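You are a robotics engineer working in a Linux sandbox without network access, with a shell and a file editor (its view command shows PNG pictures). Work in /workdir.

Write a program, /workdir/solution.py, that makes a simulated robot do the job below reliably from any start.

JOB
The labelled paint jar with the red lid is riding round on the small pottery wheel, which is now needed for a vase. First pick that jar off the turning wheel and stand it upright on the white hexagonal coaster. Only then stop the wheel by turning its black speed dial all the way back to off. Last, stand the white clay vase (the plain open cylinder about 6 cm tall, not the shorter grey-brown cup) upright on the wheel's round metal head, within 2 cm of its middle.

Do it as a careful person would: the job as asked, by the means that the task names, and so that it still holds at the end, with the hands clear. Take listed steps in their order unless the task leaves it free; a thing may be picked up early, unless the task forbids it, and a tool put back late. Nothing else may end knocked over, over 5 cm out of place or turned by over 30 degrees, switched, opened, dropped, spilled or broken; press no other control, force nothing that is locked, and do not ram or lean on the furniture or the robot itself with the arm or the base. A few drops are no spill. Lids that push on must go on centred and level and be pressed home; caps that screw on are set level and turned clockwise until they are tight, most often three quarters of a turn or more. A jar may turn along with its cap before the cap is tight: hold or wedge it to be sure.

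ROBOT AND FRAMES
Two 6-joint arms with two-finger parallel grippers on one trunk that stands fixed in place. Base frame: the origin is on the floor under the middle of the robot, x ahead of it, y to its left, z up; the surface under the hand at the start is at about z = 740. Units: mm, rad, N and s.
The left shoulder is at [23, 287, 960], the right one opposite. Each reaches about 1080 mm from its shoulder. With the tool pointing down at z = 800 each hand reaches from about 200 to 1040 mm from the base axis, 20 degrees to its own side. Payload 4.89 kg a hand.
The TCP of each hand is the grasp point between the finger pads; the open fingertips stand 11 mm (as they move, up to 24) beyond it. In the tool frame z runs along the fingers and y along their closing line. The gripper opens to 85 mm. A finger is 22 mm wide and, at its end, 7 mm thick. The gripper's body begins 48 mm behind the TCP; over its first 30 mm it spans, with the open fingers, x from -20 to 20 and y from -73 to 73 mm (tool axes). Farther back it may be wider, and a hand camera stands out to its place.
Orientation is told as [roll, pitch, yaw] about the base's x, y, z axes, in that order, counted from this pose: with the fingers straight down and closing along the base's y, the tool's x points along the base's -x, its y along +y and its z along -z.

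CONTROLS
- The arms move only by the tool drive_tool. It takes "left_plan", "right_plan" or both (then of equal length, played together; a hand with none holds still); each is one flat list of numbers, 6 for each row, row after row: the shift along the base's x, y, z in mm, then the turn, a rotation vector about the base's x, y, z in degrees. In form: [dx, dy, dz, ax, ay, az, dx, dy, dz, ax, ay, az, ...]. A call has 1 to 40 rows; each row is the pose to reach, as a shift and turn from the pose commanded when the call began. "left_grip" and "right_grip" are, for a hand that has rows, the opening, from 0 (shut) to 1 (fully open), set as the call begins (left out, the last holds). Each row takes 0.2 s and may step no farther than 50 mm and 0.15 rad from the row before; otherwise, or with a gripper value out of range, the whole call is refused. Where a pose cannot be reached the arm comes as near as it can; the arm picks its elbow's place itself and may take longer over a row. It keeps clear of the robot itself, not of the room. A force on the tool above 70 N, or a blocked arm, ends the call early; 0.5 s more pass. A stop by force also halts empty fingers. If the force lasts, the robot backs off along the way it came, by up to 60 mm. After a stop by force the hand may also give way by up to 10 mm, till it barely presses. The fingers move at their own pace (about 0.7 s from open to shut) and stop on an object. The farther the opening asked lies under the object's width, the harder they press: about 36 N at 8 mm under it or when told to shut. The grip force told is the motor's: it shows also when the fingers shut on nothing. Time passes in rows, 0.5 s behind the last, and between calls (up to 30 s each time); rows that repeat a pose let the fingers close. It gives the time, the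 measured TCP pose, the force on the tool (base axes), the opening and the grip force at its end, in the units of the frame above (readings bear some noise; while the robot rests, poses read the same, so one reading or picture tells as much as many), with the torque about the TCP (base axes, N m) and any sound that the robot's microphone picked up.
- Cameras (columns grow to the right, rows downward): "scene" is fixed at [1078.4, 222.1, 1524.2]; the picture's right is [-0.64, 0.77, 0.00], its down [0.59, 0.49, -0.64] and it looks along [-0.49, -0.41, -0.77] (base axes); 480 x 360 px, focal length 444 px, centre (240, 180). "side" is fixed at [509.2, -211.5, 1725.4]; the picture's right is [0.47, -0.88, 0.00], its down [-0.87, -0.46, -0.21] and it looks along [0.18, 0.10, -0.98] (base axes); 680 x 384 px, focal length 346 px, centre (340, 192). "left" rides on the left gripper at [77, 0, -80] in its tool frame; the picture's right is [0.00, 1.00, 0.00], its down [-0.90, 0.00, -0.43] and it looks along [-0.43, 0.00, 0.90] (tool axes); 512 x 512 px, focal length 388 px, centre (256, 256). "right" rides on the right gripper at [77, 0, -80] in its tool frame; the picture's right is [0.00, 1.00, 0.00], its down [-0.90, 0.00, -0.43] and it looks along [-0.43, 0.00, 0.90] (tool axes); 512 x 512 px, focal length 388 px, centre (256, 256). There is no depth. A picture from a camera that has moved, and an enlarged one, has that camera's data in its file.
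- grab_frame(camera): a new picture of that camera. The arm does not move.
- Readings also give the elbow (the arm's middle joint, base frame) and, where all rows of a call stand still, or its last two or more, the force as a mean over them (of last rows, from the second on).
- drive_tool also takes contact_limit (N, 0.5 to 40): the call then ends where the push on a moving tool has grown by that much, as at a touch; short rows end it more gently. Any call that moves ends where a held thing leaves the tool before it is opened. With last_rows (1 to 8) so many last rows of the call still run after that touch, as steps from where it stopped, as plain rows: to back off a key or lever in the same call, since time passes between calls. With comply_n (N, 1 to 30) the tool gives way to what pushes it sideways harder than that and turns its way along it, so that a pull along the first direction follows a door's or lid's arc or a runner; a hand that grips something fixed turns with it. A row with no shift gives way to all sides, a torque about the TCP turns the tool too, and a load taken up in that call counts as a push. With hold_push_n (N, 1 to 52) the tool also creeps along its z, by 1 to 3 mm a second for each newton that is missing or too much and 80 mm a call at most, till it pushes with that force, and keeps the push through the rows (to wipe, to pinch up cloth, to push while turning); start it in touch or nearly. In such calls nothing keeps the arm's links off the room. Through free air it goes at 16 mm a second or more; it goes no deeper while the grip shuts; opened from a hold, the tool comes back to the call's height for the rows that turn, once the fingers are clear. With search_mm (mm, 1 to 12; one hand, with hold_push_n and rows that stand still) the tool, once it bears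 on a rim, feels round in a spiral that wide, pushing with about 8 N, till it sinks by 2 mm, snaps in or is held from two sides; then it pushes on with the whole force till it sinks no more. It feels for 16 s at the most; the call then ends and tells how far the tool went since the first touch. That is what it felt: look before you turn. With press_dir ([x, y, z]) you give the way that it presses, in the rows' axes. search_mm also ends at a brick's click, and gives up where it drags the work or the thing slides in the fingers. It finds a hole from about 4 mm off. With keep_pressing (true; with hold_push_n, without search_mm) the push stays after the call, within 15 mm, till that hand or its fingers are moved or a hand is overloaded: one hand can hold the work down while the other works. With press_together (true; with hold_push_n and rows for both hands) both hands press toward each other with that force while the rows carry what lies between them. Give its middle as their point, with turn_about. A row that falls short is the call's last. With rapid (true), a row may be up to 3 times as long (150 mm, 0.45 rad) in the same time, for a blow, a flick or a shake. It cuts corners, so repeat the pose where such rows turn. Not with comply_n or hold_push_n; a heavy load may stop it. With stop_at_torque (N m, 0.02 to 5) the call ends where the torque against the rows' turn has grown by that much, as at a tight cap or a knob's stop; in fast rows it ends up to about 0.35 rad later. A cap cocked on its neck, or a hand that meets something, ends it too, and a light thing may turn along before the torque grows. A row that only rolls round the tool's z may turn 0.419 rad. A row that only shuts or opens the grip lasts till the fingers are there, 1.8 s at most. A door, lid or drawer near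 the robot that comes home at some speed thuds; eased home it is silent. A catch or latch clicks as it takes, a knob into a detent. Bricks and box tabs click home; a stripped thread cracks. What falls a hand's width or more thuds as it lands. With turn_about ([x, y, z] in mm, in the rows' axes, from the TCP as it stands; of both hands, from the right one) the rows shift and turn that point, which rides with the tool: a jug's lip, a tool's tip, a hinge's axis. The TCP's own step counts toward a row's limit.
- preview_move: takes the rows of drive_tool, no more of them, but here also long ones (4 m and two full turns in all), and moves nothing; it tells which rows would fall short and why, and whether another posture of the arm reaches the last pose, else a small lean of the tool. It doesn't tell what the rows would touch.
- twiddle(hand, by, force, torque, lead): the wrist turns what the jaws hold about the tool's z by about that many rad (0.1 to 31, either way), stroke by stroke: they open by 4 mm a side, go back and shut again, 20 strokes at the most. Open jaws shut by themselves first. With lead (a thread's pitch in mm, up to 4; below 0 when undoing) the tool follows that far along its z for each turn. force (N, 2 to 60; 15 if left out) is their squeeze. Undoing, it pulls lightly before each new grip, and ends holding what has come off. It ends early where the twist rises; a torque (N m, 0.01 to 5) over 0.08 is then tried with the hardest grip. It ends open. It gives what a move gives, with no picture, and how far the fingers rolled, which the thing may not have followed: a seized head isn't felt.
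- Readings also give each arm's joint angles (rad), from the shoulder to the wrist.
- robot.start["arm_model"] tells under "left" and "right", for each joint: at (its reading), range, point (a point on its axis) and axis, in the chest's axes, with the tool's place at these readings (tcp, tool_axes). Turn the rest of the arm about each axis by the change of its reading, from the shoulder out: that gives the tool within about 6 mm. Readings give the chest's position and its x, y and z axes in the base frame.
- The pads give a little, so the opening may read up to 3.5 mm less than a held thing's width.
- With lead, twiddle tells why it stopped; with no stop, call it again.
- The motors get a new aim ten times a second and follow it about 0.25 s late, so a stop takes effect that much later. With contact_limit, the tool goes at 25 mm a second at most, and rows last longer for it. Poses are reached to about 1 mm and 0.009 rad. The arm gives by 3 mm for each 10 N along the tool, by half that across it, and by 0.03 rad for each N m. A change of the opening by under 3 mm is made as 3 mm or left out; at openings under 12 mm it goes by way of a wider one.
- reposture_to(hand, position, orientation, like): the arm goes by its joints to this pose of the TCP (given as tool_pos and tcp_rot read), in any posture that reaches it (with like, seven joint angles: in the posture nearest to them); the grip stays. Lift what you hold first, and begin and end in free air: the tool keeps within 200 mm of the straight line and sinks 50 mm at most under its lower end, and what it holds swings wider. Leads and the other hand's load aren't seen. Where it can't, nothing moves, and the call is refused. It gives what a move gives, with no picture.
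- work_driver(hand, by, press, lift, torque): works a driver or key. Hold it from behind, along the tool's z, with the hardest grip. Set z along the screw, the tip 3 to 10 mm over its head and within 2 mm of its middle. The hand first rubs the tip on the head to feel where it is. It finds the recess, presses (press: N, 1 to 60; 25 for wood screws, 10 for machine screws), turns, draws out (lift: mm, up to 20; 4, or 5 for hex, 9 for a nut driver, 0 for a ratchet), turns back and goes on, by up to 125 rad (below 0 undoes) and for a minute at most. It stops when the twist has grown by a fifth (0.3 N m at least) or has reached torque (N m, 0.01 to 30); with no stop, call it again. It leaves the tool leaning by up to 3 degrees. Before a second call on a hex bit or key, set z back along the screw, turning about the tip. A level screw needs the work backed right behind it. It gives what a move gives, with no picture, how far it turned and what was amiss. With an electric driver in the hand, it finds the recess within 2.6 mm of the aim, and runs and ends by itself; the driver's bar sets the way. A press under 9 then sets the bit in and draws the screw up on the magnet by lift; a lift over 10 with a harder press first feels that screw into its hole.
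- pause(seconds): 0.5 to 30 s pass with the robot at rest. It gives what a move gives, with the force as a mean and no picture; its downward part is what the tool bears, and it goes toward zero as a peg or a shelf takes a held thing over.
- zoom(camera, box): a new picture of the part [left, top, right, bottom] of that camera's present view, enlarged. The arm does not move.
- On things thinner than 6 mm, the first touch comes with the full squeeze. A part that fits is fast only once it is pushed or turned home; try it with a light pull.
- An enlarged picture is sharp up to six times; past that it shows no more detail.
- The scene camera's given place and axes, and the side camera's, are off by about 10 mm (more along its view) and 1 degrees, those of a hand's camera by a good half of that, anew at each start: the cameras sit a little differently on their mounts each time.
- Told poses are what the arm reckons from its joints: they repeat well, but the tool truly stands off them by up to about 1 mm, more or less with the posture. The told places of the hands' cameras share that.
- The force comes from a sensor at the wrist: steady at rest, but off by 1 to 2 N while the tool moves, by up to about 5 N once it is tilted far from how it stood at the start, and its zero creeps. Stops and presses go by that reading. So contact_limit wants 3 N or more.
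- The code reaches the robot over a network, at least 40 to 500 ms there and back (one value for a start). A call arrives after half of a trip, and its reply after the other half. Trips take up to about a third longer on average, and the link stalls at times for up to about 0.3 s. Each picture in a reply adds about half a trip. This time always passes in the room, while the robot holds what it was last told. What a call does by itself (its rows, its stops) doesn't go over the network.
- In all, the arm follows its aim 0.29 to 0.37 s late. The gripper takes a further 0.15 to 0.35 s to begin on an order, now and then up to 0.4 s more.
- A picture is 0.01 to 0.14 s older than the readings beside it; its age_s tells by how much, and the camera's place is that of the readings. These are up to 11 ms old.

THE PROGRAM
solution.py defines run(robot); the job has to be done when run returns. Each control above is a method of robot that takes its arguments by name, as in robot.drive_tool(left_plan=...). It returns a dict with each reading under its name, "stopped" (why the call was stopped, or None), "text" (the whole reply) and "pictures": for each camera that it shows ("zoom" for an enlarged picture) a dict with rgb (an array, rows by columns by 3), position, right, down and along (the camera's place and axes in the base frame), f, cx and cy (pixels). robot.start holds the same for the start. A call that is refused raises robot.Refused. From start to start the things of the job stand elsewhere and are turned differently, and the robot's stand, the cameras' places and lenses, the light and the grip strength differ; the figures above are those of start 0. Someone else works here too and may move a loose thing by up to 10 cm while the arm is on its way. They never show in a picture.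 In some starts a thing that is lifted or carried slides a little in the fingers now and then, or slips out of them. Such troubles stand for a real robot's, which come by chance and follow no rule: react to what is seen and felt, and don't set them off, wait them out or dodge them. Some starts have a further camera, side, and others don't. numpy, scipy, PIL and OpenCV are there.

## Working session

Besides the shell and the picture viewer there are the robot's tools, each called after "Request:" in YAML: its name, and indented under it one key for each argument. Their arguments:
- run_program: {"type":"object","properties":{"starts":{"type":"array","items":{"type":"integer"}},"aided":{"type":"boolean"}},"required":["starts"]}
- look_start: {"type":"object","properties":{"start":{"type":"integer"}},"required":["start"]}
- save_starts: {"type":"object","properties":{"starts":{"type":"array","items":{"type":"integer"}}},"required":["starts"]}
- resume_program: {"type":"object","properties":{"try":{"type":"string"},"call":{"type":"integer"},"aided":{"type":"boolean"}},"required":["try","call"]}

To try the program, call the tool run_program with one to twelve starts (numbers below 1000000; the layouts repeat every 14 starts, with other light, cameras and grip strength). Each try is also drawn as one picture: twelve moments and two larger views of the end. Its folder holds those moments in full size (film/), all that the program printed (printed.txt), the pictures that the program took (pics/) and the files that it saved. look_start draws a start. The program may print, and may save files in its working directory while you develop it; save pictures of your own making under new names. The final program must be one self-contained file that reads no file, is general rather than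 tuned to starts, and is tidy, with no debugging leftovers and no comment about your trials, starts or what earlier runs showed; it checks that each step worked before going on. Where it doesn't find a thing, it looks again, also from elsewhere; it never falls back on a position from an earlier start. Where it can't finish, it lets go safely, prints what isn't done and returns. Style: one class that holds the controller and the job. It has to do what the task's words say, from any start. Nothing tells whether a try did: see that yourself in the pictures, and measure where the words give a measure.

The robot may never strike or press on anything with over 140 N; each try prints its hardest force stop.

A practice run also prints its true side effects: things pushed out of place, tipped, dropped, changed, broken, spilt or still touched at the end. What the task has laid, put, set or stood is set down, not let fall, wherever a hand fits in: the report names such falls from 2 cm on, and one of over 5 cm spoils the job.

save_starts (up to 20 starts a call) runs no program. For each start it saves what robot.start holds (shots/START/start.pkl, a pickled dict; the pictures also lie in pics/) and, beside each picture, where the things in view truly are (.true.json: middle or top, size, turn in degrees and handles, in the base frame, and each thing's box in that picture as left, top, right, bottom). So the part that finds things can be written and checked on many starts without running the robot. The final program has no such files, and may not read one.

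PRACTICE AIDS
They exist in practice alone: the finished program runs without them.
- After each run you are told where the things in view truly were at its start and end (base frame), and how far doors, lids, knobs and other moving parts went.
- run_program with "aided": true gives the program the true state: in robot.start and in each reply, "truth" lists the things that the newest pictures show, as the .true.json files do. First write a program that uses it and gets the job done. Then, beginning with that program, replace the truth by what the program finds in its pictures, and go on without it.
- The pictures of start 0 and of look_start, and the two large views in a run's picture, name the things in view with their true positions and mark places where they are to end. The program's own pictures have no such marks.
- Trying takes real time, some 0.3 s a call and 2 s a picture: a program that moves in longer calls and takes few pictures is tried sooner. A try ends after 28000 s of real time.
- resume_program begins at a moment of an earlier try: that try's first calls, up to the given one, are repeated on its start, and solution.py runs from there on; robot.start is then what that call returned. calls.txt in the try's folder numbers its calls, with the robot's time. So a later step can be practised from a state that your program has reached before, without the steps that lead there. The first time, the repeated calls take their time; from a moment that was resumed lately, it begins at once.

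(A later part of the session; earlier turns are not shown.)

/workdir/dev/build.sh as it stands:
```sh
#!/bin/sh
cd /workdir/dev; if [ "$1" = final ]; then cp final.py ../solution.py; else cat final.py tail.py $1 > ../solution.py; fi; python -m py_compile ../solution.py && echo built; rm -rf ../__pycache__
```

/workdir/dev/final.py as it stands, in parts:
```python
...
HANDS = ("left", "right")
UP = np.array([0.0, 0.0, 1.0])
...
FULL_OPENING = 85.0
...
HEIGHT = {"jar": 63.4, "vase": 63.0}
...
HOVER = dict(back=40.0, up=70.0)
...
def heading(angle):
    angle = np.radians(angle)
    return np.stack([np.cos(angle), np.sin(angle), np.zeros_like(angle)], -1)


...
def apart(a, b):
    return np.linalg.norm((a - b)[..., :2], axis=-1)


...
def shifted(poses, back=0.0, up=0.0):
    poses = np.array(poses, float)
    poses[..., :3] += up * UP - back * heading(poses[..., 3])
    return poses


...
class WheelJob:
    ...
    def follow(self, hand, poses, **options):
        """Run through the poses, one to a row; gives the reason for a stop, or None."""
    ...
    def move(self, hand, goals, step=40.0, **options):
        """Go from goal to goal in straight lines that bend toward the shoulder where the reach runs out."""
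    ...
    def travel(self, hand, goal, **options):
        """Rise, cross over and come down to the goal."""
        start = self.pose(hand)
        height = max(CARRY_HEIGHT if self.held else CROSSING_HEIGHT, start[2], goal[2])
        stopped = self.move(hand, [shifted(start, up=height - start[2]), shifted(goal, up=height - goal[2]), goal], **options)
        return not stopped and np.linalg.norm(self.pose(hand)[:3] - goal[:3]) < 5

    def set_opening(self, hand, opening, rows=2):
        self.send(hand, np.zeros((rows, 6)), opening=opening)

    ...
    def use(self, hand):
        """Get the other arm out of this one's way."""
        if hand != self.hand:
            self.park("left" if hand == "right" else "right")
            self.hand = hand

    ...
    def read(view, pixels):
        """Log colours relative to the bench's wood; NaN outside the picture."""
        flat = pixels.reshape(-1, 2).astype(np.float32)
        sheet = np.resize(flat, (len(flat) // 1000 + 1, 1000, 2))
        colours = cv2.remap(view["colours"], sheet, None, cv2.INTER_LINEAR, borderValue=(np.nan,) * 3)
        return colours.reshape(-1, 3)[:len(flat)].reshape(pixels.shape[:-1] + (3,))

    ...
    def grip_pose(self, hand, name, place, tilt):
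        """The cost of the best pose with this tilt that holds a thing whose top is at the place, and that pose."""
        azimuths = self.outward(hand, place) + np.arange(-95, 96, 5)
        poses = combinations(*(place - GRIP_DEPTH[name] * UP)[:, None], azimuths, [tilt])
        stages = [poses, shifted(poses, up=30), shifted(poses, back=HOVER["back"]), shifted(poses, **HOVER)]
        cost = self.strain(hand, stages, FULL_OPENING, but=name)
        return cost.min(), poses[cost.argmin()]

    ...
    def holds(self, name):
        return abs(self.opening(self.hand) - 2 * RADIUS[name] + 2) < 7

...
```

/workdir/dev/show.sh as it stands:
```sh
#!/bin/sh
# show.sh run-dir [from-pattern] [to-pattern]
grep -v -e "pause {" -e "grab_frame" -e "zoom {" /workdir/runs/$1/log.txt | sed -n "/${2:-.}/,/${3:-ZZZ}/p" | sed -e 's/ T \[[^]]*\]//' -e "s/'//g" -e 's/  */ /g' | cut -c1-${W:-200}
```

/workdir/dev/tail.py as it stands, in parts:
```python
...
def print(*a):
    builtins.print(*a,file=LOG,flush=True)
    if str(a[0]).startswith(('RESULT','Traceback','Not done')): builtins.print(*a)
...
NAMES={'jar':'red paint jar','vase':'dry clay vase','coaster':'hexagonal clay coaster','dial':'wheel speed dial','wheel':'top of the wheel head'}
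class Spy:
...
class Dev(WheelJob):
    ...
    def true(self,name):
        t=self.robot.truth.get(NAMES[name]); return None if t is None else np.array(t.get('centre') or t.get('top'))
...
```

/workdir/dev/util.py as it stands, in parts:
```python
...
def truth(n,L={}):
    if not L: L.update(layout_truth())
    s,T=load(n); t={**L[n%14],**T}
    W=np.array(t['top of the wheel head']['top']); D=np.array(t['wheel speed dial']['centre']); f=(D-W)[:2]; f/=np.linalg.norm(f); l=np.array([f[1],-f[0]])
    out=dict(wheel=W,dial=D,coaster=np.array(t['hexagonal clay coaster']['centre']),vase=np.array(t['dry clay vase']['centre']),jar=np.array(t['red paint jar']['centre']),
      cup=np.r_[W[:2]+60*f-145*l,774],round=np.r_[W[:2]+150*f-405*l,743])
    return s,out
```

```bash
cd /workdir; W=220 dev/show.sh 012_start25 "^pick" "let_go" | head -50; ls runs/012_start25 runs/012_start25/film runs/012_start25/pics
```

```text
pick jar right [975.2 -85.2 878.4 12.2 45. ]
park left
 #18 t=41.9 l rows=26 {left_grip: 1.0} -> [ 419.3 479.2 1090. -0.3 0.5] F [ 0.1 -0.2 0.1] open 85.1 0.1 
 #19 t=47.7 r rows=24 {right_grip: 1.0} -> [936.1 -93.6 948.7 12.3 45. ] F [-0.9 -0.5 0.4] open 85.1 0.0 
 search wheel z 842 [(0.73, [973.8, -84.0]), (0.51, [1017.8, -99.6])] err [-2.2 1. ]
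 #22 t=55.7 r rows=27 {contact_limit: 8} -> [974.4 -85.4 878.6 12.2 44.9] F [-0.9 -0.3 -0.3] open 85.1 0.0 
 TRUTH orbit 14.0
 #23 t=57.4 r rows=4 {right_grip: 0.96} -> [974.4 -85.3 878.6 12.3 44.8] F [-0.8 0.3 0.3] open 82.5 0.1 
 #24 t=59.2 r rows=4 {right_grip: 0.92} -> [974.4 -85.3 878.7 12.3 44.8] F [-1.1 0.2 0.8] open 78.5 0.1 
 TRUTH orbit 11.0
 #25 t=60.9 r rows=4 {right_grip: 0.88} -> [974.3 -85.3 878.7 12.3 44.8] F [-0.9 0. 0.5] open 75.2 0.2 
 TRUTH orbit 9.8
 #26 t=62.6 r rows=4 {right_grip: 0.84} -> [974.4 -85.3 878.7 12.3 44.8] F [-0.7 0.2 0.7] open 72.4 0.0 
 TRUTH orbit 29.2
 #27 t=65.1 r rows=3 {right_grip: 0.0} -> [974.4 -85.4 878.7 12.3 44.8] F [-0.9 0. 0.5] open 0.0 20.6 heard: thud
 TRUTH red paint jar [992. 55. 779.] tilt 65 now None
let_go
pick vase right [615.9 164.1 781. 36.8 45. ]
 #31 t=76.5 r rows=19 {right_grip: 1.0} -> [584.2 140.7 850.7 36.7 45. ] F [0.7 0.4 0. ] open 85.1 0.0 
 search vase z 803 [(0.98, [612.9, 162.4]), (0.5, [739.9, 122.6])] err [-4.1 -1.6]
 #34 t=83.3 r rows=21 {contact_limit: 8} -> [612.6 162.3 781.3 36.7 45. ] F [-0.2 0. 0.2] open 85.1 0.1 
 #35 t=85.6 r rows=3 {right_grip: 0.0} -> [612.6 162.2 781.5 36.7 45. ] F [-0.3 -0.2 0.5] open 45.2 25.2 
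 #36 t=87.5 r rows=5 {} -> [612.5 162.2 811.3 36.7 45. ] F [ 0.3 0. -0.8] open 45.2 25.6 
 TRUTH dry clay vase [617. 164. 801.] tilt 0 now None
 = pick True
 #37 t=91.6 r rows=16 {} -> [854.2 101.2 924.3 105.4 45.3] F [ 2.2 0.1 -0.6] open 45.2 26.3 
 TRUTH dry clay vase [853. 105. 914.] tilt 0 now None
 #38 t=96.6 r rows=20 {} -> [758.1 55.9 796.6 105.3 -45.3] F [-2. 0.7 0.8] open 45.2 25.9 
 TRUTH dry clay vase [761. 46. 792.] tilt 90 now None
 #39 t=103.3 r rows=29 {contact_limit: 4} -> [758.8 55.9 782.3 105.2 -45.3] F [-2.5 0.6 0.9] open 45.2 26.0 
 TRUTH dry clay vase [762. 46. 778.] tilt 90 now None
 #40 t=109.8 r rows=28 {contact_limit: 4} -> [759.8 57. 769. 105.3 -45.3] F [-2.3 0.6 1.1] open 45.2 25.6 
 TRUTH dry clay vase [762. 47. 764.] tilt 90 now None
 #41 t=111.6 r rows=28 {contact_limit: 4} -> [758.2 55.9 768.1 105.2 -44.8] F [-2. 0.4 2.5] open 45.2 25.5 stopped in row 5 (right hand): the force on the tool changed by as much as was asked 
let_go
runs/012_start25:
calls.txt
film
film.png
log.txt
pics
printed.txt
solution.py
views.pkl

runs/012_start25/film:
00_0s.png
01_19s.png
02_25s.png
03_42s.png
04_56s.png
05_67s.png
06_76s.png
07_92s.png
08_110s.png
09_130s.png
10_139s.png
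11_156s.png

runs/012_start25/pics:
000_left.json
000_left.png
000_right.json
000_right.png
000_scene.json
000_scene.png
000_side.json
000_side.png
005_left.json
005_left.png
009_left.json
009_left.png
013_left.json
013_left.png
017_left.json
017_left.png
018_zoom.json
018_zoom.png
021_left.json
021_left.png
027_right.json
027_right.png
043_right.json
043_right.png
064_left.json
064_left.png
067_left.json
067_left.png
071_left.json
071_left.png
074_left.json
074_left.png
078_left.json
078_left.png
081_left.json
081_left.png
```

```bash
cd /workdir; ls dev; ls runs | tr '\n' ' '; ls . ; ls tries 2>/dev/null | tr '\n' ' '
```

```text
ba.py
base.py
build.sh
c.txt
cal.pkl
crops.py
ev.py
exp1.py
exp20.py
exp21.py
exp22.py
fcal.py
fcal2.py
final.py
final_v1.py
fing.py
geo.py
geo2.py
geo3.py
held.py
held2.py
kin.py
m.png
m2.png
mont.py
mount.py
mounts.pkl
patch.py
per.py
show.sh
side.py
side2.py
sim2d.py
t_cal.py
t_det.py
t_f1.py
t_f2.py
t_f3.py
t_f4.py
t_vase.py
t_vase2.py
tail.py
util.py
v.txt
vase_c.pkl
vu.py
002_start2 003_start10 003_start2 003_start4 003_start5 006_start2 007_start0 007_start1 007_start13 007_start2 007_start3 007_start5 008_start0 008_start1 008_start13 008_start2 009_start10 009_start11 009_start12 009_start3 009_start4 009_start5 009_start6 009_start7 009_start8 009_start9 010_start8 011_start8 012_start14 012_start16 012_start18 012_start19 012_start24 012_start25 dev
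pics
runs
shots
solution.py
start0
```

```bash
cd /workdir; for r in runs/00[89]_* runs/012_*; do echo -n "$r: "; grep -m1 "^pick jar" $r/log.txt | tr -s ' ' | tr '\n' ' '; sed -n '/^pick jar/,/= pick/p' $r/log.txt | head -24 | grep -e "TRUTH orbit" -e "search wheel" | sed -e 's/.*err/err/' -e 's/ *TRUTH orbit//' | tr '\n' ' '; echo; done
```

```text
runs/008_start0: pick jar right [ 975.2 -155.6 878.4 8. 30. ] err [-1.1 -0.2]  12.2  11.7  9.2  8.9  9.1 
runs/008_start1: pick jar right [1010. -50. 878.4 18.7 35. ] err [-1.2 -1.4]  11.7  10.6  9.1  6.3 
runs/008_start13: pick jar right [1047.7 -86. 878.4 16.3 45. ] err [-0.9 -0.5]  13.5  10.0  8.9  7.3  4.5 
runs/008_start2: pick jar left [701. 579.6 878.4 25.7 30. ] err [-0.5  0.3]  12.2  10.2  8.1  6.7 
runs/009_start10: pick jar right [974.2 -84.5 878.4 12.2 30. ] err [ 0.6 -0.4]  14.1  11.2  11.0  8.1  10.2 
runs/009_start11: pick jar right [977.5 -86.7 878.4 12.1 30. ] err [-0.8 -0.6]  14.1  11.3  10.0  8.5  6.7 
runs/009_start12: pick jar right [974.4 -84.1 878.4 12.3 30. ] err [0.6 0. ]  12.1  10.3  8.9  4.0 
runs/009_start3: pick jar left [974.8 -14.4 878.4 -17.8 35. ] err [-1.9 -1. ]  13.6  12.8  10.4  8.5  8.5 
runs/009_start4: pick jar right [975.5 -84.6 878.4 12.2 30. ] err [-0.5 -0.4]  13.6  12.2  10.0  8.9  10.2 
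runs/009_start5: pick jar left [750.8 580. 878.4 23.9 30. ] err [-0.9 -0.4]  12.0  9.8  9.2  7.6 
runs/009_start6: pick jar left [699.7 629.4 878.4 29.6 30. ] err [-1.4 -0. ]  12.2  10.2  9.1  7.2 
runs/009_start7: pick jar right [975.4 -85.8 878.4 12.1 30. ] err [-0.9  0.6]  12.2  11.3  8.5  3.0 
runs/009_start8: pick jar right [976.5 -83.1 878.4 12.3 30. ] err [0.3 1.9]  14.1  11.0  10.2  7.8  7.3 
runs/009_start9: pick jar right [1010.8 -47.9 878.4 18.8 37.5] err [ 0.7 -0.9]  14.3  11.7  9.2  8.5  8.9 
runs/012_start14: pick jar right [ 974.8 -156. 878.4 8. 45. ] err [-1.5 -1.8]  13.5  10.3  9.2  8.1  9.5 
runs/012_start16: pick jar left [700.1 579.9 878.4 25.8 45. ] err [0.5 0.1]  12.0  10.8  9.5  10.3 
runs/012_start18: pick jar right [973.5 -83.9 878.4 12.3 45. ] err [-0.7 -0.6]  11.7  10.8  9.2  10.2 
runs/012_start19: pick jar left [750.2 580.1 878.4 24. 45. ] err [0.1 1.4]  11.2  10.8  8.5  7.6 
runs/012_start24: pick jar right [976.4 -85.8 878.4 12.1 45. ] err [-0.9  0.8]  14.1  12.2  9.2  8.0  6.1 
runs/012_start25: pick jar right [975.2 -85.2 878.4 12.2 45. ] err [-2.2  1. ]  14.0  11.0  9.8  29.2 
```

```bash
cd /workdir; cat dev/exp1.py; cat dev/sim2d.py; for r in runs/002_start2 runs/003_start10 runs/003_start4; do echo $r; head -c 2500 $r/printed.txt; done
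```

```text
def run(robot):
    j=Dev(Spy(robot))
    for h in HANDS: j.calibrate(h,robot.start['pictures'][h])
    j.places['wheel']=j.true('wheel').astype(float)
    W=j.locate('wheel',842.)
    top=W+63.4*UP
    c,hand,pose=min(((c,h,p) for h in HANDS for t in (30,35,40,45,50) for c,p in [j.grip_choices(h,'jar',top,t)]),key=lambda a:a[0])
    j.use(hand); j.travel(hand,shifted(pose,back=40,up=55),opening=85); j.state=j.robot.pause(seconds=.5)
    W2=j.spot(j.take_view(hand),'wheel',W,10); side=heading(pose[3]+90)
    print('RESULT tilt',pose[4],'lateral err first',(W-j.true('wheel'))@side,'hover',None if W2 is None else (W2-j.true('wheel'))@side)
    if W2 is not None: pose[:3]+=((W2-W)@side)*side
    j.move(hand,[shifted(pose,back=40),pose],step=5,contact_limit=8)
    def r(): return round(float(apart(j.true('jar'),j.true('wheel'))),1)
    out=[r()]
    def at(y0): return pose+np.outer(15.5-y0,np.r_[side,0,0])
    j.follow(hand,at(np.r_[np.geomspace(15.5,6,36),[6]*4])); out.append(r())
    for y in (5,4,3,2,1,0):
        j.follow(hand,at(np.r_[np.linspace(y+1,y,12),[y]*4])); out.append(r())
        if r()>20: break
    print('RESULT radii at y0=15.5,6,5,4,3,2,1,0:',out)
import numpy as np
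# quasi-static jar on a spinning head between two flat pads (window +-win in x)
def run(r0,ph,sched,mu,k,e,win,u=60,w=2*np.pi,R=27):
    p=np.array([r0*np.cos(ph),r0*np.sin(ph)]); g=np.full_like(ph,85.); dt=0.002; lost=np.zeros(len(ph),bool); done=lost.copy(); out=np.zeros(len(ph))
    for goal,T in sched:
        for i in range(int(T/dt)):
            g=np.maximum(goal,g-2*u*dt); c,s=np.cos(w*dt),np.sin(w*dt); p=np.array([c*p[0]-s*p[1],s*p[0]+c*p[1]])
            for sg in (1,-1):
                pen=np.maximum(sg*(p[1]-e)-(g/2-R),0)
                p[0]+=sg*np.minimum(mu*pen,dt*w*(R+sg*p[1])/k); p[1]-=sg*pen
                lost|=(pen>0)&(np.abs(p[0])>win)&~done
            new=(g<=2*R)&~done; out[new]=p[0][new]; done|=new
    return lost.mean(),np.abs(out[~lost]).max() if (~lost).any() else 0,np.median(np.abs(out))
ph=np.linspace(0,2*np.pi,180,endpoint=False)
for name,steps in [('direct',[]),('to79',[82,79]),('to73',[82,79,76,73]),('to70',[82,79,76,73,70]),('to67',[82,79,76,73,70,67]),('to64',[82,79,76,73,70,67,64])]:
    line=f'{name:7}'
    for mu,k in [(1,2),(1,3.25),(1.3,2)]:
        for e in (0.5,2.5):
            l,m,md=run(15.6,ph,[(s,1.3) for s in steps]+[(40,.5)],mu,k,e,20); line+=f' | mu{mu} k{k} e{e}: {l:.2f} {m:4.1f} {md:4.1f}'
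    print(line)
runs/002_start2
<class 'list'> ['Refused', 'start']
[700. 580. 842.] [595. 580. 794.]
move left [ 670.  580. 1060.] -> [670.0, 579.4, 1060.4] [0.004, 0.345, 0.002] None 1.8 []
time_s: 1.8
left_tool_pos: [670.0, 579.4, 1060.4]
left_tcp_rot: [0.004, 0.345, 0.002]
left_ft_force: [-0.1, -0.5, -0.3]
left_torque: [0.06, -0.04, 0.01]
left_opening: 85.0
left_grip_force: 0.0
left_joint angles: [-0.415, 0.517, 0.0, 1.08, 1.281, 1.71, -0.393]
left_elbow: [254.9, 497.8, 1329.9]
right_tool_pos: [559.9, 19.1, 1071.4]
right_tcp_rot: [0.002, -0.002, 0.0]
right_ft_force: [0.0, 0.2, -0.7]
right_torque: [-0.01, -0.01, 0.0]
right_opening: 85.0
right_grip_force: 0.1
right_joint angles: [0.518, 0.389, 0.0, 1.283, 1.674, 1.571, 0.518]
right_elbow: [196.9, -333.9, 1353.0]
left joints allow a turn about the tool's z of: [2.618, -3.316]
chest position: [0.0, -0.0, 960.1]
chest axes: [[1.0, -0.0002, -0.0001], [0.0002, 1.0, 0.0001], [0.0001, -0.0001, 1.0]]
dict_keys(['stopped', 'text', 'time_s', 'left_tool_pos', 'left_tcp_rot', 'left_ft_force', 'left_torque', 'left_opening', 'left_grip_force', 'left_joint angles', 'left_elbow', 'right_tool_pos', 'right_tcp_rot', 'right_ft_force', 'right_torque', 'right_opening', 'right_grip_force', 'right_joint angles', 'right_elbow', "left joints allow a turn about the tool's z of", 'chest position', 'chest axes', 'truth', 'pictures'])
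taken dict_keys(['stopped', 'text', 'taken', 'truth', 'pictures'])
None 0.034 {'name': 'red paint jar', 'centre': [686.0, 588.0, 872.0], 'size': [54.0, 54.0, 60.0], 'yaw': 152.0, 'tilt': 0, 'foot_top_z': [842.0, 902.0]}
None 0.043 {'name': 'red paint jar', 'centre': [716.0, 580.0, 872.0], 'size': [54.0, 54.0, 60.0], 'yaw': 1.0, 'tilt': 0, 'foot_top_z': [842.0, 902.0]}
None 0.038 {'name': 'red paint jar', 'centre': [687.0, 571.0, 872.0], 'size': [54.0, 54.0, 60.0], 'yaw': -143.0, 'tilt': 0, 'foot_top_z': [842.0, 902.0]}
None 0.017 {'name': 'red paint jar', 'centre': [709.0, 592.0, 872.0], 'size': [54.0, 54.0, 60.0], 'yaw': 55.0, 'tilt': 0, 'foot_top_z': [842.0, 902.0]}
None 0.025 {'name': 'red paint jar', 'centre': [698.0, 564.0, 872.0], 'size': [54.0, 54.0, 60.0], 'yaw': -96.0, 'tilt': 0, 'foot_top_z': [842.0, 902.0]}
None 0.037 {'name': 'red paint jar', 'centre': [697.0, 595.0, 872.0], 'size': [54.0, 54.0, 60.0], 'yaw': 102.0, 'tilt': 0, 'foot_top_z': [842.0, 902.0]}
None 0.019 {'name': 'red paint jar', 'centre': [713.0, 571.0, 872.0], 'size': [54.0, 54.0, 60.0], 'yaw': -35.0, 'tilt': 0, 'foot_top_z': [842.0, 902.0]}
None 0.04 {'namruns/003_start10
move left [ 450  550 1100] -> [450.1, 549.9, 1100.4] [-0.002, -0.004, 0.0] None 2.8 []
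move right [ 854.  -65. 1045.] -> [854.8, -64.9, 1045.3] [-0.002, -0.171, -0.004] None 5.3 []
move right [899. -86. 967.] -> [898.3, -85.6, 967.0] [0.004, -0.265, 0.349] None 8.0 []
move right [ 913. -140.  998.] -> [912.8, -139.6, 998.0] [-0.002, -0.265, 1.058] None 11.1 []
move right [882. -22. 976.] -> [881.9, -22.3, 976.2] [0.0, -0.347, -0.533] None 15.4 []
move right [ 877.  -94. 1021.] -> [876.2, -94.1, 1021.3] [0.002, -0.174, 0.351] None 18.9 []
move right [ 600 -250 1050] -> [601.3, -249.7, 1050.0] [-0.004, 0.002, 0.002] None 23.4 []
move right [ 600 -250 1050] -> [599.6, -250.1, 1050.5] [0.005, 0.348, -2.443] None 28.6 []
move right [ 881. -128. 1014.] -> [880.2, -128.3, 1013.2] [-0.005, 0.78, -2.445] None 31.0 []
move right [ 894. -139.  942.] -> [892.9, -139.1, 942.5] [0.007, 0.964, -2.267] None 33.4 []
runs/003_start4
move left [ 450  550 1100] -> [449.5, 549.4, 1099.9] [-0.002, -0.004, 0.0] None 2.8 []
move right [ 854.  -65. 1045.] -> [853.4, -64.4, 1045.4] [-0.002, -0.171, 0.0] None 5.6 []
move right [899. -86. 967.] -> [899.3, -85.7, 967.9] [-0.002, -0.263, 0.347] None 8.7 []
move right [ 913. -140.  998.] -> [912.6, -140.0, 997.7] [-0.002, -0.262, 1.049] None 12.1 []
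move right [882. -22. 976.] -> [881.8, -21.9, 975.4] [0.005, -0.349, -0.522] None 16.8 []
move right [ 877.  -94. 1021.] -> [876.9, -94.3, 1021.2] [0.0, -0.174, 0.35] None 20.4 []
move right [ 600 -250 1050] -> [599.5, -249.9, 1049.9] [0.0, -0.006, 0.0] None 24.4 []
move right [ 600 -250 1050] -> [600.5, -250.0, 1050.5] [-0.009, 0.351, -2.445] None 28.8 []
move right [ 881. -128. 1014.] -> [880.1, -128.2, 1013.5] [0.003, 0.787, -2.443] None 31.5 []
move right [ 894. -139.  942.] -> [894.1, -139.3, 942.5] [0.003, 0.961, -2.262] None 34.1 []
```

```bash
cd /workdir; for r in runs/006* runs/007*; do echo $r; grep -h RESULT $r/printed.txt | cut -c1-250; done; python dev/sim2d.py
```

```text
runs/006_start2
runs/007_start0
RESULT tilt 30.0 lateral err first -0.4449609951814225 hover -1.2181780733981067
RESULT radii at y0=15.5,6,5,4,3,2,1,0: [14.3, 35.8, 41.1]
runs/007_start1
RESULT tilt 40.0 lateral err first -0.7382432263298992 hover -0.26221543043859313
RESULT radii at y0=15.5,6,5,4,3,2,1,0: [14.1, 6.4, 21.5]
runs/007_start13
RESULT tilt 45.0 lateral err first -0.05650318162678798 hover 0.023210296407962145
RESULT radii at y0=15.5,6,5,4,3,2,1,0: [14.3, 20.0, 37.3]
runs/007_start2
RESULT tilt 30.0 lateral err first -0.9737962315517774 hover -0.3970829635115073
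RESULT radii at y0=15.5,6,5,4,3,2,1,0: [15.0, 26.9, 26.9]
runs/007_start3
runs/007_start5
RESULT tilt 30.0 lateral err first -0.24194246440266687 hover 0.12637780469979323
RESULT radii at y0=15.5,6,5,4,3,2,1,0: [14.4, 7.1, 3.2, 3.2, 3.0, 49.5]
direct  | mu1 k2 e0.5: 0.64 20.0 21.5 | mu1 k2 e2.5: 0.51 19.8 19.9 | mu1 k3.25 e0.5: 0.00 18.9 16.4 | mu1 k3.25 e2.5: 0.18 19.9 15.9 | mu1.3 k2 e0.5: 0.70 19.9 21.7 | mu1.3 k2 e2.5: 0.52 19.8 20.0
to79    | mu1 k2 e0.5: 0.00 19.4 16.3 | mu1 k2 e2.5: 0.00 19.6 12.3 | mu1 k3.25 e0.5: 0.00 14.9 12.9 | mu1 k3.25 e2.5: 0.00 14.6 10.5 | mu1.3 k2 e0.5: 0.00 19.5 16.7 | mu1.3 k2 e2.5: 0.84 12.3 132.1
to73    | mu1 k2 e0.5: 0.00 15.1 12.0 | mu1 k2 e2.5: 0.00 15.0  7.7 | mu1 k3.25 e0.5: 0.00 11.5  9.6 | mu1 k3.25 e2.5: 0.00 11.2  6.5 | mu1.3 k2 e0.5: 0.00 15.2 12.4 | mu1.3 k2 e2.5: 0.84 15.2 286.3
to70    | mu1 k2 e0.5: 0.00 12.7 10.0 | mu1 k2 e2.5: 0.00 12.6  5.4 | mu1 k3.25 e0.5: 0.00  9.7  8.0 | mu1 k3.25 e2.5: 0.00  9.3  4.7 | mu1.3 k2 e0.5: 0.00 12.9 10.8 | mu1.3 k2 e2.5: 1.00  0.0 372.3
to67    | mu1 k2 e0.5: 0.00 10.5  8.1 | mu1 k2 e2.5: 0.00 10.2  3.0 | mu1 k3.25 e0.5: 0.00  8.0  6.4 | mu1 k3.25 e2.5: 0.00  7.6  2.9 | mu1.3 k2 e0.5: 0.00 10.7  7.9 | mu1.3 k2 e2.5: 1.00  0.0 464.6
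to64    | mu1 k2 e0.5: 0.00  8.0  5.5 | mu1 k2 e2.5: 0.96 18.2 42.7 | mu1 k3.25 e0.5: 0.00  6.2  4.8 | mu1 k3.25 e2.5: 0.93 20.0 28.2 | mu1.3 k2 e0.5: 0.58  7.3 63.5 | mu1.3 k2 e2.5: 1.00  0.0 562.6
```

```bash
cd /workdir; cat > dev/exp23.py <<'EOF'

class Trials(Dev):
    def run(self):
        rng=np.random.default_rng(int(self.robot.start['left_tool_pos'][0]*10))
        self.places['wheel']=W=self.true('wheel').astype(float)
        top=W+HEIGHT['jar']*UP
        tilt=TILTS[int(rng.integers(len(TILTS)))]
        for tilt in (tilt,40,45,50):
            c,pose,hand=min([(*self.grip_pose(h,'jar',top,tilt),h) for h in HANDS],key=lambda c:c[0])
            if np.isfinite(c): break
        self.use(hand); self.travel(hand,shifted(pose,**HOVER),opening=85)
        self.move(hand,[shifted(pose,back=40),pose],step=5,contact_limit=8)
        fw,side=heading(pose[3]),heading(pose[3]+90)
        def orbit(): return round(float(apart(self.true('jar'),W)),1)
        e=0
        for k in range(N):
            n=STEPS[k*len(STEPS)//N]; out=[orbit()]
            for opening in FULL_OPENING-3.3*np.arange(1,n+1):
                self.set_opening(hand,opening,rows=4); out.append(orbit())
            self.set_opening(hand,0,rows=3)
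            off=self.true('jar')-self.pose(hand)[:3]; t=self.robot.truth[NAMES['jar']]
            print('TRIAL',dict(tilt=tilt,n=n,e=round(float(e),1),orbits=out,x=round(float(off@fw),1),jt=t['tilt'],op=self.opening(hand),z=t['centre'][2]))
            if not self.holds('jar') or t['tilt']>5: break
            here=self.pose(hand); here[:2]=(W+15.8*side-off)[:2]
            self.move(hand,[here],step=10)
            e=rng.normal(0,1.0); goal=pose.copy(); goal[:2]+=(e*side+rng.normal(0,1.2)*fw)[:2]
            self.follow(hand,np.array([goal]*6),opening=85)
            if orbit()>20: print('TRIAL reset failed',orbit()); break
        print('RESULT trials',k+1)
N=30; STEPS=[3,2,3,2,1]; TILTS=[30,40]
def run(robot):
    j=Trials(Spy(robot))
    try: j.run()
    except Exception: print(traceback.format_exc())
EOF
dev/build.sh exp23.py
```

```text
built
```

Request:
run_program:
  starts: [4,5,10]
  aided: true

```text
start 4: the program ran to its end; ended at 300 s after 159 calls; force stops 0; side effects: none; picture: runs/013_start4/film.png
truly, at the start (base frame, mm): red paint jar middle [978.0, -69.0, 872.0], turned 82.0 degrees; hexagonal clay coaster middle [761.0, 221.0, 743.0], turned -162.0 degrees; wheel speed dial middle [902.0, -11.0, 794.0], turned to 60.0 degrees (shut 0.0, open 120.0); dry clay vase middle [703.0, 82.0, 771.0], turned -149.0 degrees; top of the wheel head top [976.0, -85.0, 842.0], turned 92.0 degrees; round clay coaster middle [583.0, -266.0, 743.0], turned -135.0 degrees; lump of soft clay middle [498.0, -379.0, 766.0]; kitchen scale tare button middle [968.0, 142.0, 759.0], slid to -0.0 (shut 0.0, open 2.0); unpainted clay star middle [723.0, -264.0, 752.0], turned -135.0 degrees; canvas board middle [513.0, -400.0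, 746.0], turned -135.0 degrees; ware board middle [742.0, -170.0, 744.0], turned -135.0 degrees; damp clay bowl middle [772.0, -206.0, 762.0], turned -135.0 degrees; clay roller middle [555.0, -442.0, 765.0], turned -135.0 degrees; damp clay tile middle [762.0, -90.0, 752.0], turned -135.0 degrees
truly, at the end (base frame, mm): red paint jar middle [981.0, -90.0, 872.0], turned -96.0 degrees; hexagonal clay coaster middle [761.0, 221.0, 743.0], turned -162.0 degrees; wheel speed dial middle [902.0, -11.0, 794.0], turned to 60.0 degrees (shut 0.0, open 120.0); dry clay vase middle [703.0, 82.0, 771.0], turned -149.0 degrees; top of the wheel head top [976.0, -85.0, 842.0], turned -33.0 degrees; red paint jar lid middle [981.0, -90.0, 899.0], turned -96.0 degrees; wheel head middle [976.0, -85.0, 838.0], turned to 110621.6 degrees (shut 0.0, open 180.0); mini pottery wheel middle [955.0, -64.0, 787.0], turned -135.0 degrees; damp clay cup middle [831.0, -145.0, 774.0], turned -135.0 degrees; water sprayer trigger middle [944.0, -286.0, 920.0], turned to -0.0 degrees (shut 0.0, open 20.0); mini pottery wheel cord middle [1087.0, -220.0, 757.0]; water sprayer middle [965.0, -308.0, 852.0], turned -45.0 degrees; mini pottery wheel plug middle [1119.0, -285.0, 852.0], turned -135.0 degrees; grinding disc middle [1177.0, -42.0, 746.0], turned -135.0 degrees; damp clay tile middle [762.0, -90.0, 752.0], turned -135.0 degrees; kitchen scale tare button middle [968.0, 142.0, 759.0], slid to -0.0 (shut 0.0, open 2.0)
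truly, parts that move: wheel speed dial turns from 0 (shut) to 120 (open) degrees: 60 at the start, 60 to 60 on the way, 60 at the end; kitchen scale tare button slides from 0 (shut) to 2 (open) mm: -0 at the start, -0 to -0 on the way, -0 at the end; wheel head turns from 0 (shut) to 180 (open) degrees: 6137.9 at the start, 6137.9 to 110622 on the way, 110622 at the end; water sprayer trigger turns from 0 (shut) to 20 (open) degrees: -0 at the start, -0 to -0 on the way, -0 at the end
RESULT trials 30

start 5: the program ran to its end; ended at 81 s after 37 calls; force stops 0; side effects: red paint is still touched; red paint/cap is still touched; picture: runs/013_start5/film.png
truly, at the start (base frame, mm): red paint jar middle [735.0, 584.0, 872.0], turned 166.0 degrees; hexagonal clay coaster middle [370.0, 382.0, 743.0], turned 152.0 degrees; wheel speed dial middle [645.0, 580.0, 794.0], turned to 60.0 degrees (shut 0.0, open 120.0); dry clay vase middle [319.0, 619.0, 771.0], turned -59.0 degrees; top of the wheel head top [750.0, 580.0, 842.0], turned 176.0 degrees; red paint jar lid middle [735.0, 584.0, 899.0], turned 166.0 degrees; lump of soft clay middle [620.0, 34.0, 766.0]; damp clay tile middle [603.0, 425.0, 752.0], turned -90.0 degrees; wheel head middle [750.0, 580.0, 838.0], turned to 2786.3 degrees (shut 0.0, open 180.0); round clay coaster middle [600.0, 175.0, 743.0], turned -90.0 degrees; damp clay cup middle [690.0, 435.0, 774.0], turned -90.0 degrees; canvas board middle [645.0, 30.0, 746.0], turned -90.0 degrees; mini pottery wheel middle [721.0, 580.0, 787.0], turned -90.0 degrees; clay roller middle [705.0, 30.0, 765.0], turned -90.0 degrees; kitchen scale tare button middle [584.0, 735.0, 759.0], slid to -0.0 (shut 0.0, open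 2.0); ware board middle [645.0, 355.0, 744.0], turned -90.0 degrees
truly, at the end (base frame, mm): red paint jar middle [725.0, 570.0, 872.0], turned 103.0 degrees; hexagonal clay coaster middle [370.0, 382.0, 743.0], turned 152.0 degrees; wheel speed dial middle [645.0, 580.0, 794.0], turned to 60.0 degrees (shut 0.0, open 120.0); dry clay vase middle [319.0, 619.0, 771.0], turned -59.0 degrees; top of the wheel head top [750.0, 580.0, 842.0], turned 54.0 degrees; red paint jar lid middle [725.0, 570.0, 899.0], turned 103.0 degrees; wheel head middle [750.0, 580.0, 838.0], turned to 31824.2 degrees (shut 0.0, open 180.0); mini pottery wheel middle [721.0, 580.0, 787.0], turned -90.0 degrees; damp clay cup middle [690.0, 435.0, 774.0], turned -90.0 degrees; water sprayer trigger middle [869.0, 415.0, 920.0], turned to -0.0 degrees (shut 0.0, open 20.0); mini pottery wheel cord middle [924.0, 563.0, 757.0]; water sprayer middle [900.0, 415.0, 852.0], turned 0.0 degrees; mini pottery wheel plug middle [993.0, 540.0, 852.0], turned -90.0 degrees; grinding disc middle [862.0, 753.0, 746.0], turned -90.0 degrees; damp clay tile middle [603.0, 425.0, 752.0], turned -90.0 degrees; kitchen scale tare button middle [584.0, 735.0, 759.0], slid to -0.0 (shut 0.0, open 2.0)
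truly, parts that move: wheel speed dial turns from 0 (shut) to 120 (open) degrees: 60 at the start, 60 to 60 on the way, 60 at the end; wheel head turns from 0 (shut) to 180 (open) degrees: 2786.3 at the start, 2786.3 to 31824.2 on the way, 31824.2 at the end; kitchen scale tare button slides from 0 (shut) to 2 (open) mm: -0 at the start, -0 to -0 on the way, -0 at the end; water sprayer trigger turns from 0 (shut) to 20 (open) degrees: -0 at the start, -0 to -0 on the way, -0 at the end
RESULT trials 6

start 10: the program ran to its end; ended at 285 s after 159 calls; force stops 0; side effects: none; picture: runs/013_start10/film.png
truly, at the start (base frame, mm): red paint jar middle [983.0, -71.0, 872.0], turned 64.0 degrees; hexagonal clay coaster middle [637.0, -9.0, 743.0], turned 115.0 degrees; wheel speed dial middle [902.0, -11.0, 794.0], turned to 60.0 degrees (shut 0.0, open 120.0); dry clay vase middle [784.0, 63.0, 771.0], turned 11.0 degrees; top of the wheel head top [976.0, -85.0, 842.0], turned 74.0 degrees; round clay coaster middle [583.0, -266.0, 743.0], turned -135.0 degrees; lump of soft clay middle [498.0, -379.0, 766.0]; unpainted clay star middle [723.0, -264.0, 752.0], turned -135.0 degrees; canvas board middle [513.0, -400.0, 746.0], turned -135.0 degrees; ware board middle [742.0, -170.0, 744.0], turned -135.0 degrees; damp clay bowl middle [772.0, -206.0, 762.0], turned -135.0 degrees; clay roller middle [555.0, -442.0, 765.0], turned -135.0 degrees; damp clay tile middle [762.0, -90.0, 752.0], turned -135.0 degrees; damp clay cup middle [831.0, -145.0, 774.0], turned -135.0 degrees; water bowl middle [714.0, -453.0, 768.0], turned -135.0 degrees; water sprayer trigger middle [944.0, -286.0, 920.0], turned to -0.0 degrees (shut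 0.0, open 20.0)
truly, at the end (base frame, mm): red paint jar middle [978.0, -92.0, 872.0], turned -4.0 degrees; hexagonal clay coaster middle [637.0, -9.0, 743.0], turned 115.0 degrees; wheel speed dial middle [902.0, -11.0, 794.0], turned to 60.0 degrees (shut 0.0, open 120.0); dry clay vase middle [784.0, 63.0, 771.0], turned 11.0 degrees; top of the wheel head top [976.0, -85.0, 842.0], turned 148.0 degrees; red paint jar lid middle [978.0, -92.0, 899.0], turned -4.0 degrees; wheel head middle [976.0, -85.0, 838.0], turned to 105403.5 degrees (shut 0.0, open 180.0); mini pottery wheel middle [955.0, -64.0, 787.0], turned -135.0 degrees; damp clay cup middle [831.0, -145.0, 774.0], turned -135.0 degrees; water sprayer trigger middle [944.0, -286.0, 920.0], turned to -0.0 degrees (shut 0.0, open 20.0); mini pottery wheel cord middle [1087.0, -220.0, 757.0]; water sprayer middle [965.0, -308.0, 852.0], turned -45.0 degrees; mini pottery wheel plug middle [1119.0, -285.0, 852.0], turned -135.0 degrees; grinding disc middle [1177.0, -42.0, 746.0], turned -135.0 degrees; damp clay tile middle [762.0, -90.0, 752.0], turned -135.0 degrees; kitchen scale tare button middle [968.0, 142.0, 759.0], slid to -0.0 (shut 0.0, open 2.0)
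truly, parts that move: wheel speed dial turns from 0 (shut) to 120 (open) degrees: 60 at the start, 60 to 60 on the way, 60 at the end; water sprayer trigger turns from 0 (shut) to 20 (open) degrees: -0 at the start, -0 to -0 on the way, -0 at the end; wheel head turns from 0 (shut) to 180 (open) degrees: 5849.9 at the start, 5849.9 to 105404 on the way, 105404 at the end; kitchen scale tare button slides from 0 (shut) to 2 (open) mm: -0 at the start, -0 to -0 on the way, -0 at the end
RESULT trials 30
```

```bash
cd /workdir; for r in runs/013*; do echo $r; grep -h TRIAL $r/log.txt | sed -e "s/TRIAL//; s/[{}']//g; s/np.float64//g" ; done
```

```text
runs/013_start10
 tilt: 40, n: 3, e: 0.0, orbits: [13.9, 13.0, 11.2, 9.8], x: -6.3, jt: 0, op: 52.9, z: 872.0
 tilt: 40, n: 3, e: 1.0, orbits: [6.1, 6.3, 6.7, 6.4], x: 5.2, jt: 0, op: 53.6, z: 872.0
 tilt: 40, n: 3, e: -0.5, orbits: [4.5, 5.0, 5.0, 5.1], x: 3.7, jt: 0, op: 53.6, z: 872.0
 tilt: 40, n: 3, e: -1.5, orbits: [6.4, 6.7, 6.3, 7.0], x: -2.2, jt: 0, op: 53.6, z: 872.0
 tilt: 40, n: 3, e: -0.4, orbits: [3.2, 4.0, 3.2, 3.6], x: 2.1, jt: 0, op: 53.6, z: 872.0
 tilt: 40, n: 3, e: -1.0, orbits: [7.1, 7.2, 7.3, 7.0], x: 5.8, jt: 0, op: 53.1, z: 872.0
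 tilt: 40, n: 2, e: 0.7, orbits: [9.4, 9.2, 9.4], x: 2.7, jt: 0, op: 53.1, z: 872.0
 tilt: 40, n: 2, e: 0.3, orbits: [10.0, 9.8, 9.2], x: 6.2, jt: 0, op: 52.9, z: 872.0
 tilt: 40, n: 2, e: 0.8, orbits: [8.1, 7.8, 8.6], x: 7.6, jt: 0, op: 53.1, z: 872.0
 tilt: 40, n: 2, e: -0.6, orbits: [9.5, 9.4, 9.2], x: 6.0, jt: 0, op: 52.0, z: 872.0
 tilt: 40, n: 2, e: -0.5, orbits: [13.0, 13.6, 11.4], x: 0.7, jt: 0, op: 52.9, z: 872.0
 tilt: 40, n: 2, e: 0.3, orbits: [5.4, 5.7, 5.0], x: -6.5, jt: 0, op: 52.4, z: 872.0
 tilt: 40, n: 3, e: -0.7, orbits: [10.2, 10.8, 10.0, 10.6], x: 12.6, jt: 0, op: 53.6, z: 872.0
 tilt: 40, n: 3, e: 0.6, orbits: [12.0, 11.7, 11.7, 10.2], x: -3.5, jt: 0, op: 52.0, z: 872.0
 tilt: 40, n: 3, e: 0.6, orbits: [6.7, 7.1, 7.0, 7.3], x: 6.8, jt: 0, op: 52.4, z: 872.0
 tilt: 40, n: 3, e: 0.6, orbits: [10.3, 10.2, 10.0, 10.0], x: 8.2, jt: 0, op: 53.6, z: 872.0
 tilt: 40, n: 3, e: -2.0, orbits: [9.5, 8.9, 9.2, 8.5], x: -6.3, jt: 0, op: 52.0, z: 872.0
 tilt: 40, n: 3, e: 0.6, orbits: [6.0, 6.1, 5.4, 5.8], x: 2.3, jt: 0, op: 53.6, z: 872.0
 tilt: 40, n: 2, e: -1.5, orbits: [8.2, 8.1, 7.3], x: 2.1, jt: 0, op: 53.6, z: 872.0
 tilt: 40, n: 2, e: -0.9, orbits: [9.5, 9.0, 9.1], x: -1.8, jt: 0, op: 53.1, z: 872.0
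 tilt: 40, n: 2, e: 1.9, orbits: [8.1, 8.2, 8.0], x: -9.9, jt: 0, op: 52.9, z: 872.0
 tilt: 40, n: 2, e: 2.0, orbits: [10.0, 10.8, 8.9], x: -10.3, jt: 0, op: 51.5, z: 872.0
 tilt: 40, n: 2, e: 0.4, orbits: [10.0, 10.4, 9.4], x: -12.4, jt: 0, op: 51.5, z: 872.0
 tilt: 40, n: 2, e: -0.3, orbits: [11.2, 12.0, 10.6], x: -10.0, jt: 0, op: 52.4, z: 872.0
 tilt: 40, n: 1, e: 0.5, orbits: [9.5, 10.0], x: 7.7, jt: 0, op: 52.4, z: 872.0
 tilt: 40, n: 1, e: -3.4, orbits: [9.8, 10.0], x: -7.2, jt: 0, op: 52.4, z: 872.0
 tilt: 40, n: 1, e: 0.4, orbits: [10.0, 11.2], x: 9.0, jt: 1, op: 53.6, z: 872.0
 tilt: 40, n: 1, e: 0.8, orbits: [11.3, 11.2], x: -8.0, jt: 0, op: 52.9, z: 872.0
 tilt: 40, n: 1, e: -0.1, orbits: [9.2, 9.4], x: 10.0, jt: 0, op: 52.0, z: 872.0
 tilt: 40, n: 1, e: 1.0, orbits: [8.2, 8.0], x: -7.3, jt: 0, op: 53.6, z: 872.0
runs/013_start4
 tilt: 40, n: 3, e: 0.0, orbits: [15.5, 14.0, 12.4, 10.8], x: -8.1, jt: 0, op: 53.1, z: 872.0
 tilt: 40, n: 3, e: -0.6, orbits: [8.1, 8.2, 8.5, 8.1], x: -4.9, jt: 0, op: 53.5, z: 872.0
 tilt: 40, n: 3, e: -0.9, orbits: [11.7, 12.1, 9.8, 9.2], x: -8.7, jt: 0, op: 52.5, z: 872.0
 tilt: 40, n: 3, e: -1.6, orbits: [11.2, 11.2, 10.2, 8.9], x: 3.7, jt: 0, op: 53.5, z: 872.0
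 tilt: 40, n: 3, e: -1.4, orbits: [5.7, 6.0, 5.7, 6.1], x: 6.2, jt: 0, op: 54.0, z: 872.0
 tilt: 40, n: 3, e: -0.5, orbits: [7.6, 8.2, 7.8, 8.0], x: 13.7, jt: 0, op: 53.5, z: 872.0
 tilt: 40, n: 2, e: 0.9, orbits: [14.3, 13.6, 12.1], x: -10.9, jt: 0, op: 51.7, z: 872.0
 tilt: 40, n: 2, e: -0.2, orbits: [14.2, 13.9, 11.7], x: -5.7, jt: 0, op: 52.5, z: 872.0
 tilt: 40, n: 2, e: 0.8, orbits: [7.1, 7.1, 7.1], x: -5.3, jt: 0, op: 52.1, z: 872.0
 tilt: 40, n: 2, e: -1.3, orbits: [9.1, 10.0, 9.0], x: -8.1, jt: 0, op: 52.7, z: 872.0
 tilt: 40, n: 2, e: -0.5, orbits: [12.6, 13.0, 11.7], x: -3.6, jt: 0, op: 52.7, z: 872.0
 tilt: 40, n: 2, e: -0.4, orbits: [8.1, 8.5, 8.1], x: -6.5, jt: 0, op: 52.5, z: 872.0
 tilt: 40, n: 3, e: -0.5, orbits: [8.1, 8.1, 7.6, 8.2], x: 7.2, jt: 0, op: 52.5, z: 872.0
 tilt: 40, n: 3, e: 0.2, orbits: [8.1, 8.1, 7.6, 7.6], x: 7.7, jt: 0, op: 52.5, z: 872.0
 tilt: 40, n: 3, e: 0.9, orbits: [10.8, 11.4, 10.6, 10.0], x: 12.9, jt: 0, op: 52.7, z: 872.0
 tilt: 40, n: 3, e: -0.5, orbits: [14.0, 12.1, 11.7, 9.0], x: -9.1, jt: 0, op: 52.1, z: 872.0
 tilt: 40, n: 3, e: -0.9, orbits: [8.1, 8.5, 8.5, 8.1], x: 4.6, jt: 0, op: 52.7, z: 872.0
 tilt: 40, n: 3, e: 1.5, orbits: [6.1, 5.8, 6.1, 5.8], x: 5.2, jt: 0, op: 53.1, z: 872.0
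 tilt: 40, n: 2, e: -1.0, orbits: [6.1, 5.8, 6.1], x: -5.6, jt: 0, op: 53.1, z: 872.0
 tilt: 40, n: 2, e: 0.1, orbits: [9.1, 8.9, 9.1], x: -5.5, jt: 0, op: 52.1, z: 872.0
 tilt: 40, n: 2, e: -0.2, orbits: [6.1, 6.7, 7.2], x: -1.2, jt: 0, op: 53.1, z: 872.0
 tilt: 40, n: 2, e: 1.7, orbits: [7.3, 7.6, 7.6], x: -7.6, jt: 0, op: 53.5, z: 872.0
 tilt: 40, n: 2, e: -0.4, orbits: [6.7, 7.1, 6.7], x: -0.1, jt: 0, op: 52.7, z: 872.0
 tilt: 40, n: 2, e: -0.8, orbits: [4.1, 4.1, 3.2], x: -4.5, jt: 0, op: 53.5, z: 872.0
 tilt: 40, n: 1, e: -1.4, orbits: [4.1, 4.2], x: 5.2, jt: 0, op: 53.5, z: 872.0
 tilt: 40, n: 1, e: -0.9, orbits: [12.0, 13.0], x: 14.4, jt: 0, op: 53.5, z: 872.0
 tilt: 40, n: 1, e: 0.3, orbits: [15.2, 13.4], x: -13.8, jt: 1, op: 51.2, z: 872.0
 tilt: 40, n: 1, e: -0.9, orbits: [9.9, 11.0], x: 11.3, jt: 0, op: 53.5, z: 872.0
 tilt: 40, n: 1, e: 0.7, orbits: [9.9, 10.0], x: 10.8, jt: 0, op: 53.5, z: 872.0
 tilt: 40, n: 1, e: -1.5, orbits: [13.0, 11.0], x: -8.1, jt: 0, op: 53.5, z: 872.0
runs/013_start5
 tilt: 40, n: 3, e: 0.0, orbits: [15.0, 13.3, 12.0, 10.4], x: -10.8, jt: 0, op: 51.2, z: 872.0
 tilt: 40, n: 3, e: -1.1, orbits: [9.2, 9.2, 8.9, 9.1], x: 7.0, jt: 0, op: 54.1, z: 872.0
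 tilt: 40, n: 3, e: -1.2, orbits: [8.6, 8.5, 8.9, 8.9], x: -11.0, jt: 0, op: 51.7, z: 872.0
 tilt: 40, n: 3, e: -0.4, orbits: [10.8, 10.8, 11.2, 10.2], x: -4.9, jt: 0, op: 52.0, z: 872.0
 tilt: 40, n: 3, e: 0.2, orbits: [15.0, 14.2, 11.2, 10.0], x: -5.7, jt: 0, op: 53.6, z: 872.0
 tilt: 40, n: 3, e: 1.1, orbits: [14.3, 12.4, 17.1, 20.5], x: -27.7, jt: 0, op: 63.2, z: 872.0
```

```bash
cd /workdir; python - <<'EOF'
s=open('dev/exp23.py').read()
s=s.replace("self.follow(hand,np.array([goal]*6),opening=85)","self.follow(hand,np.array([here*(1-lag)+goal*lag]+[goal]*7),opening=85)\n            lag=float(np.clip(lag+(orbit()-15)*0.1,0,1))")
s=s.replace("W+15.8*side-off","W+17*side-off").replace("e=0\n","e=0; lag=0\n")
s=s.replace("N=30; STEPS=[3,2,3,2,1]; TILTS=[30,40]","N=40; STEPS=[0,1,0]; TILTS=[40]")
open('dev/exp23.py','w').write(s)
EOF
dev/build.sh exp23.py
```

```text
built
```

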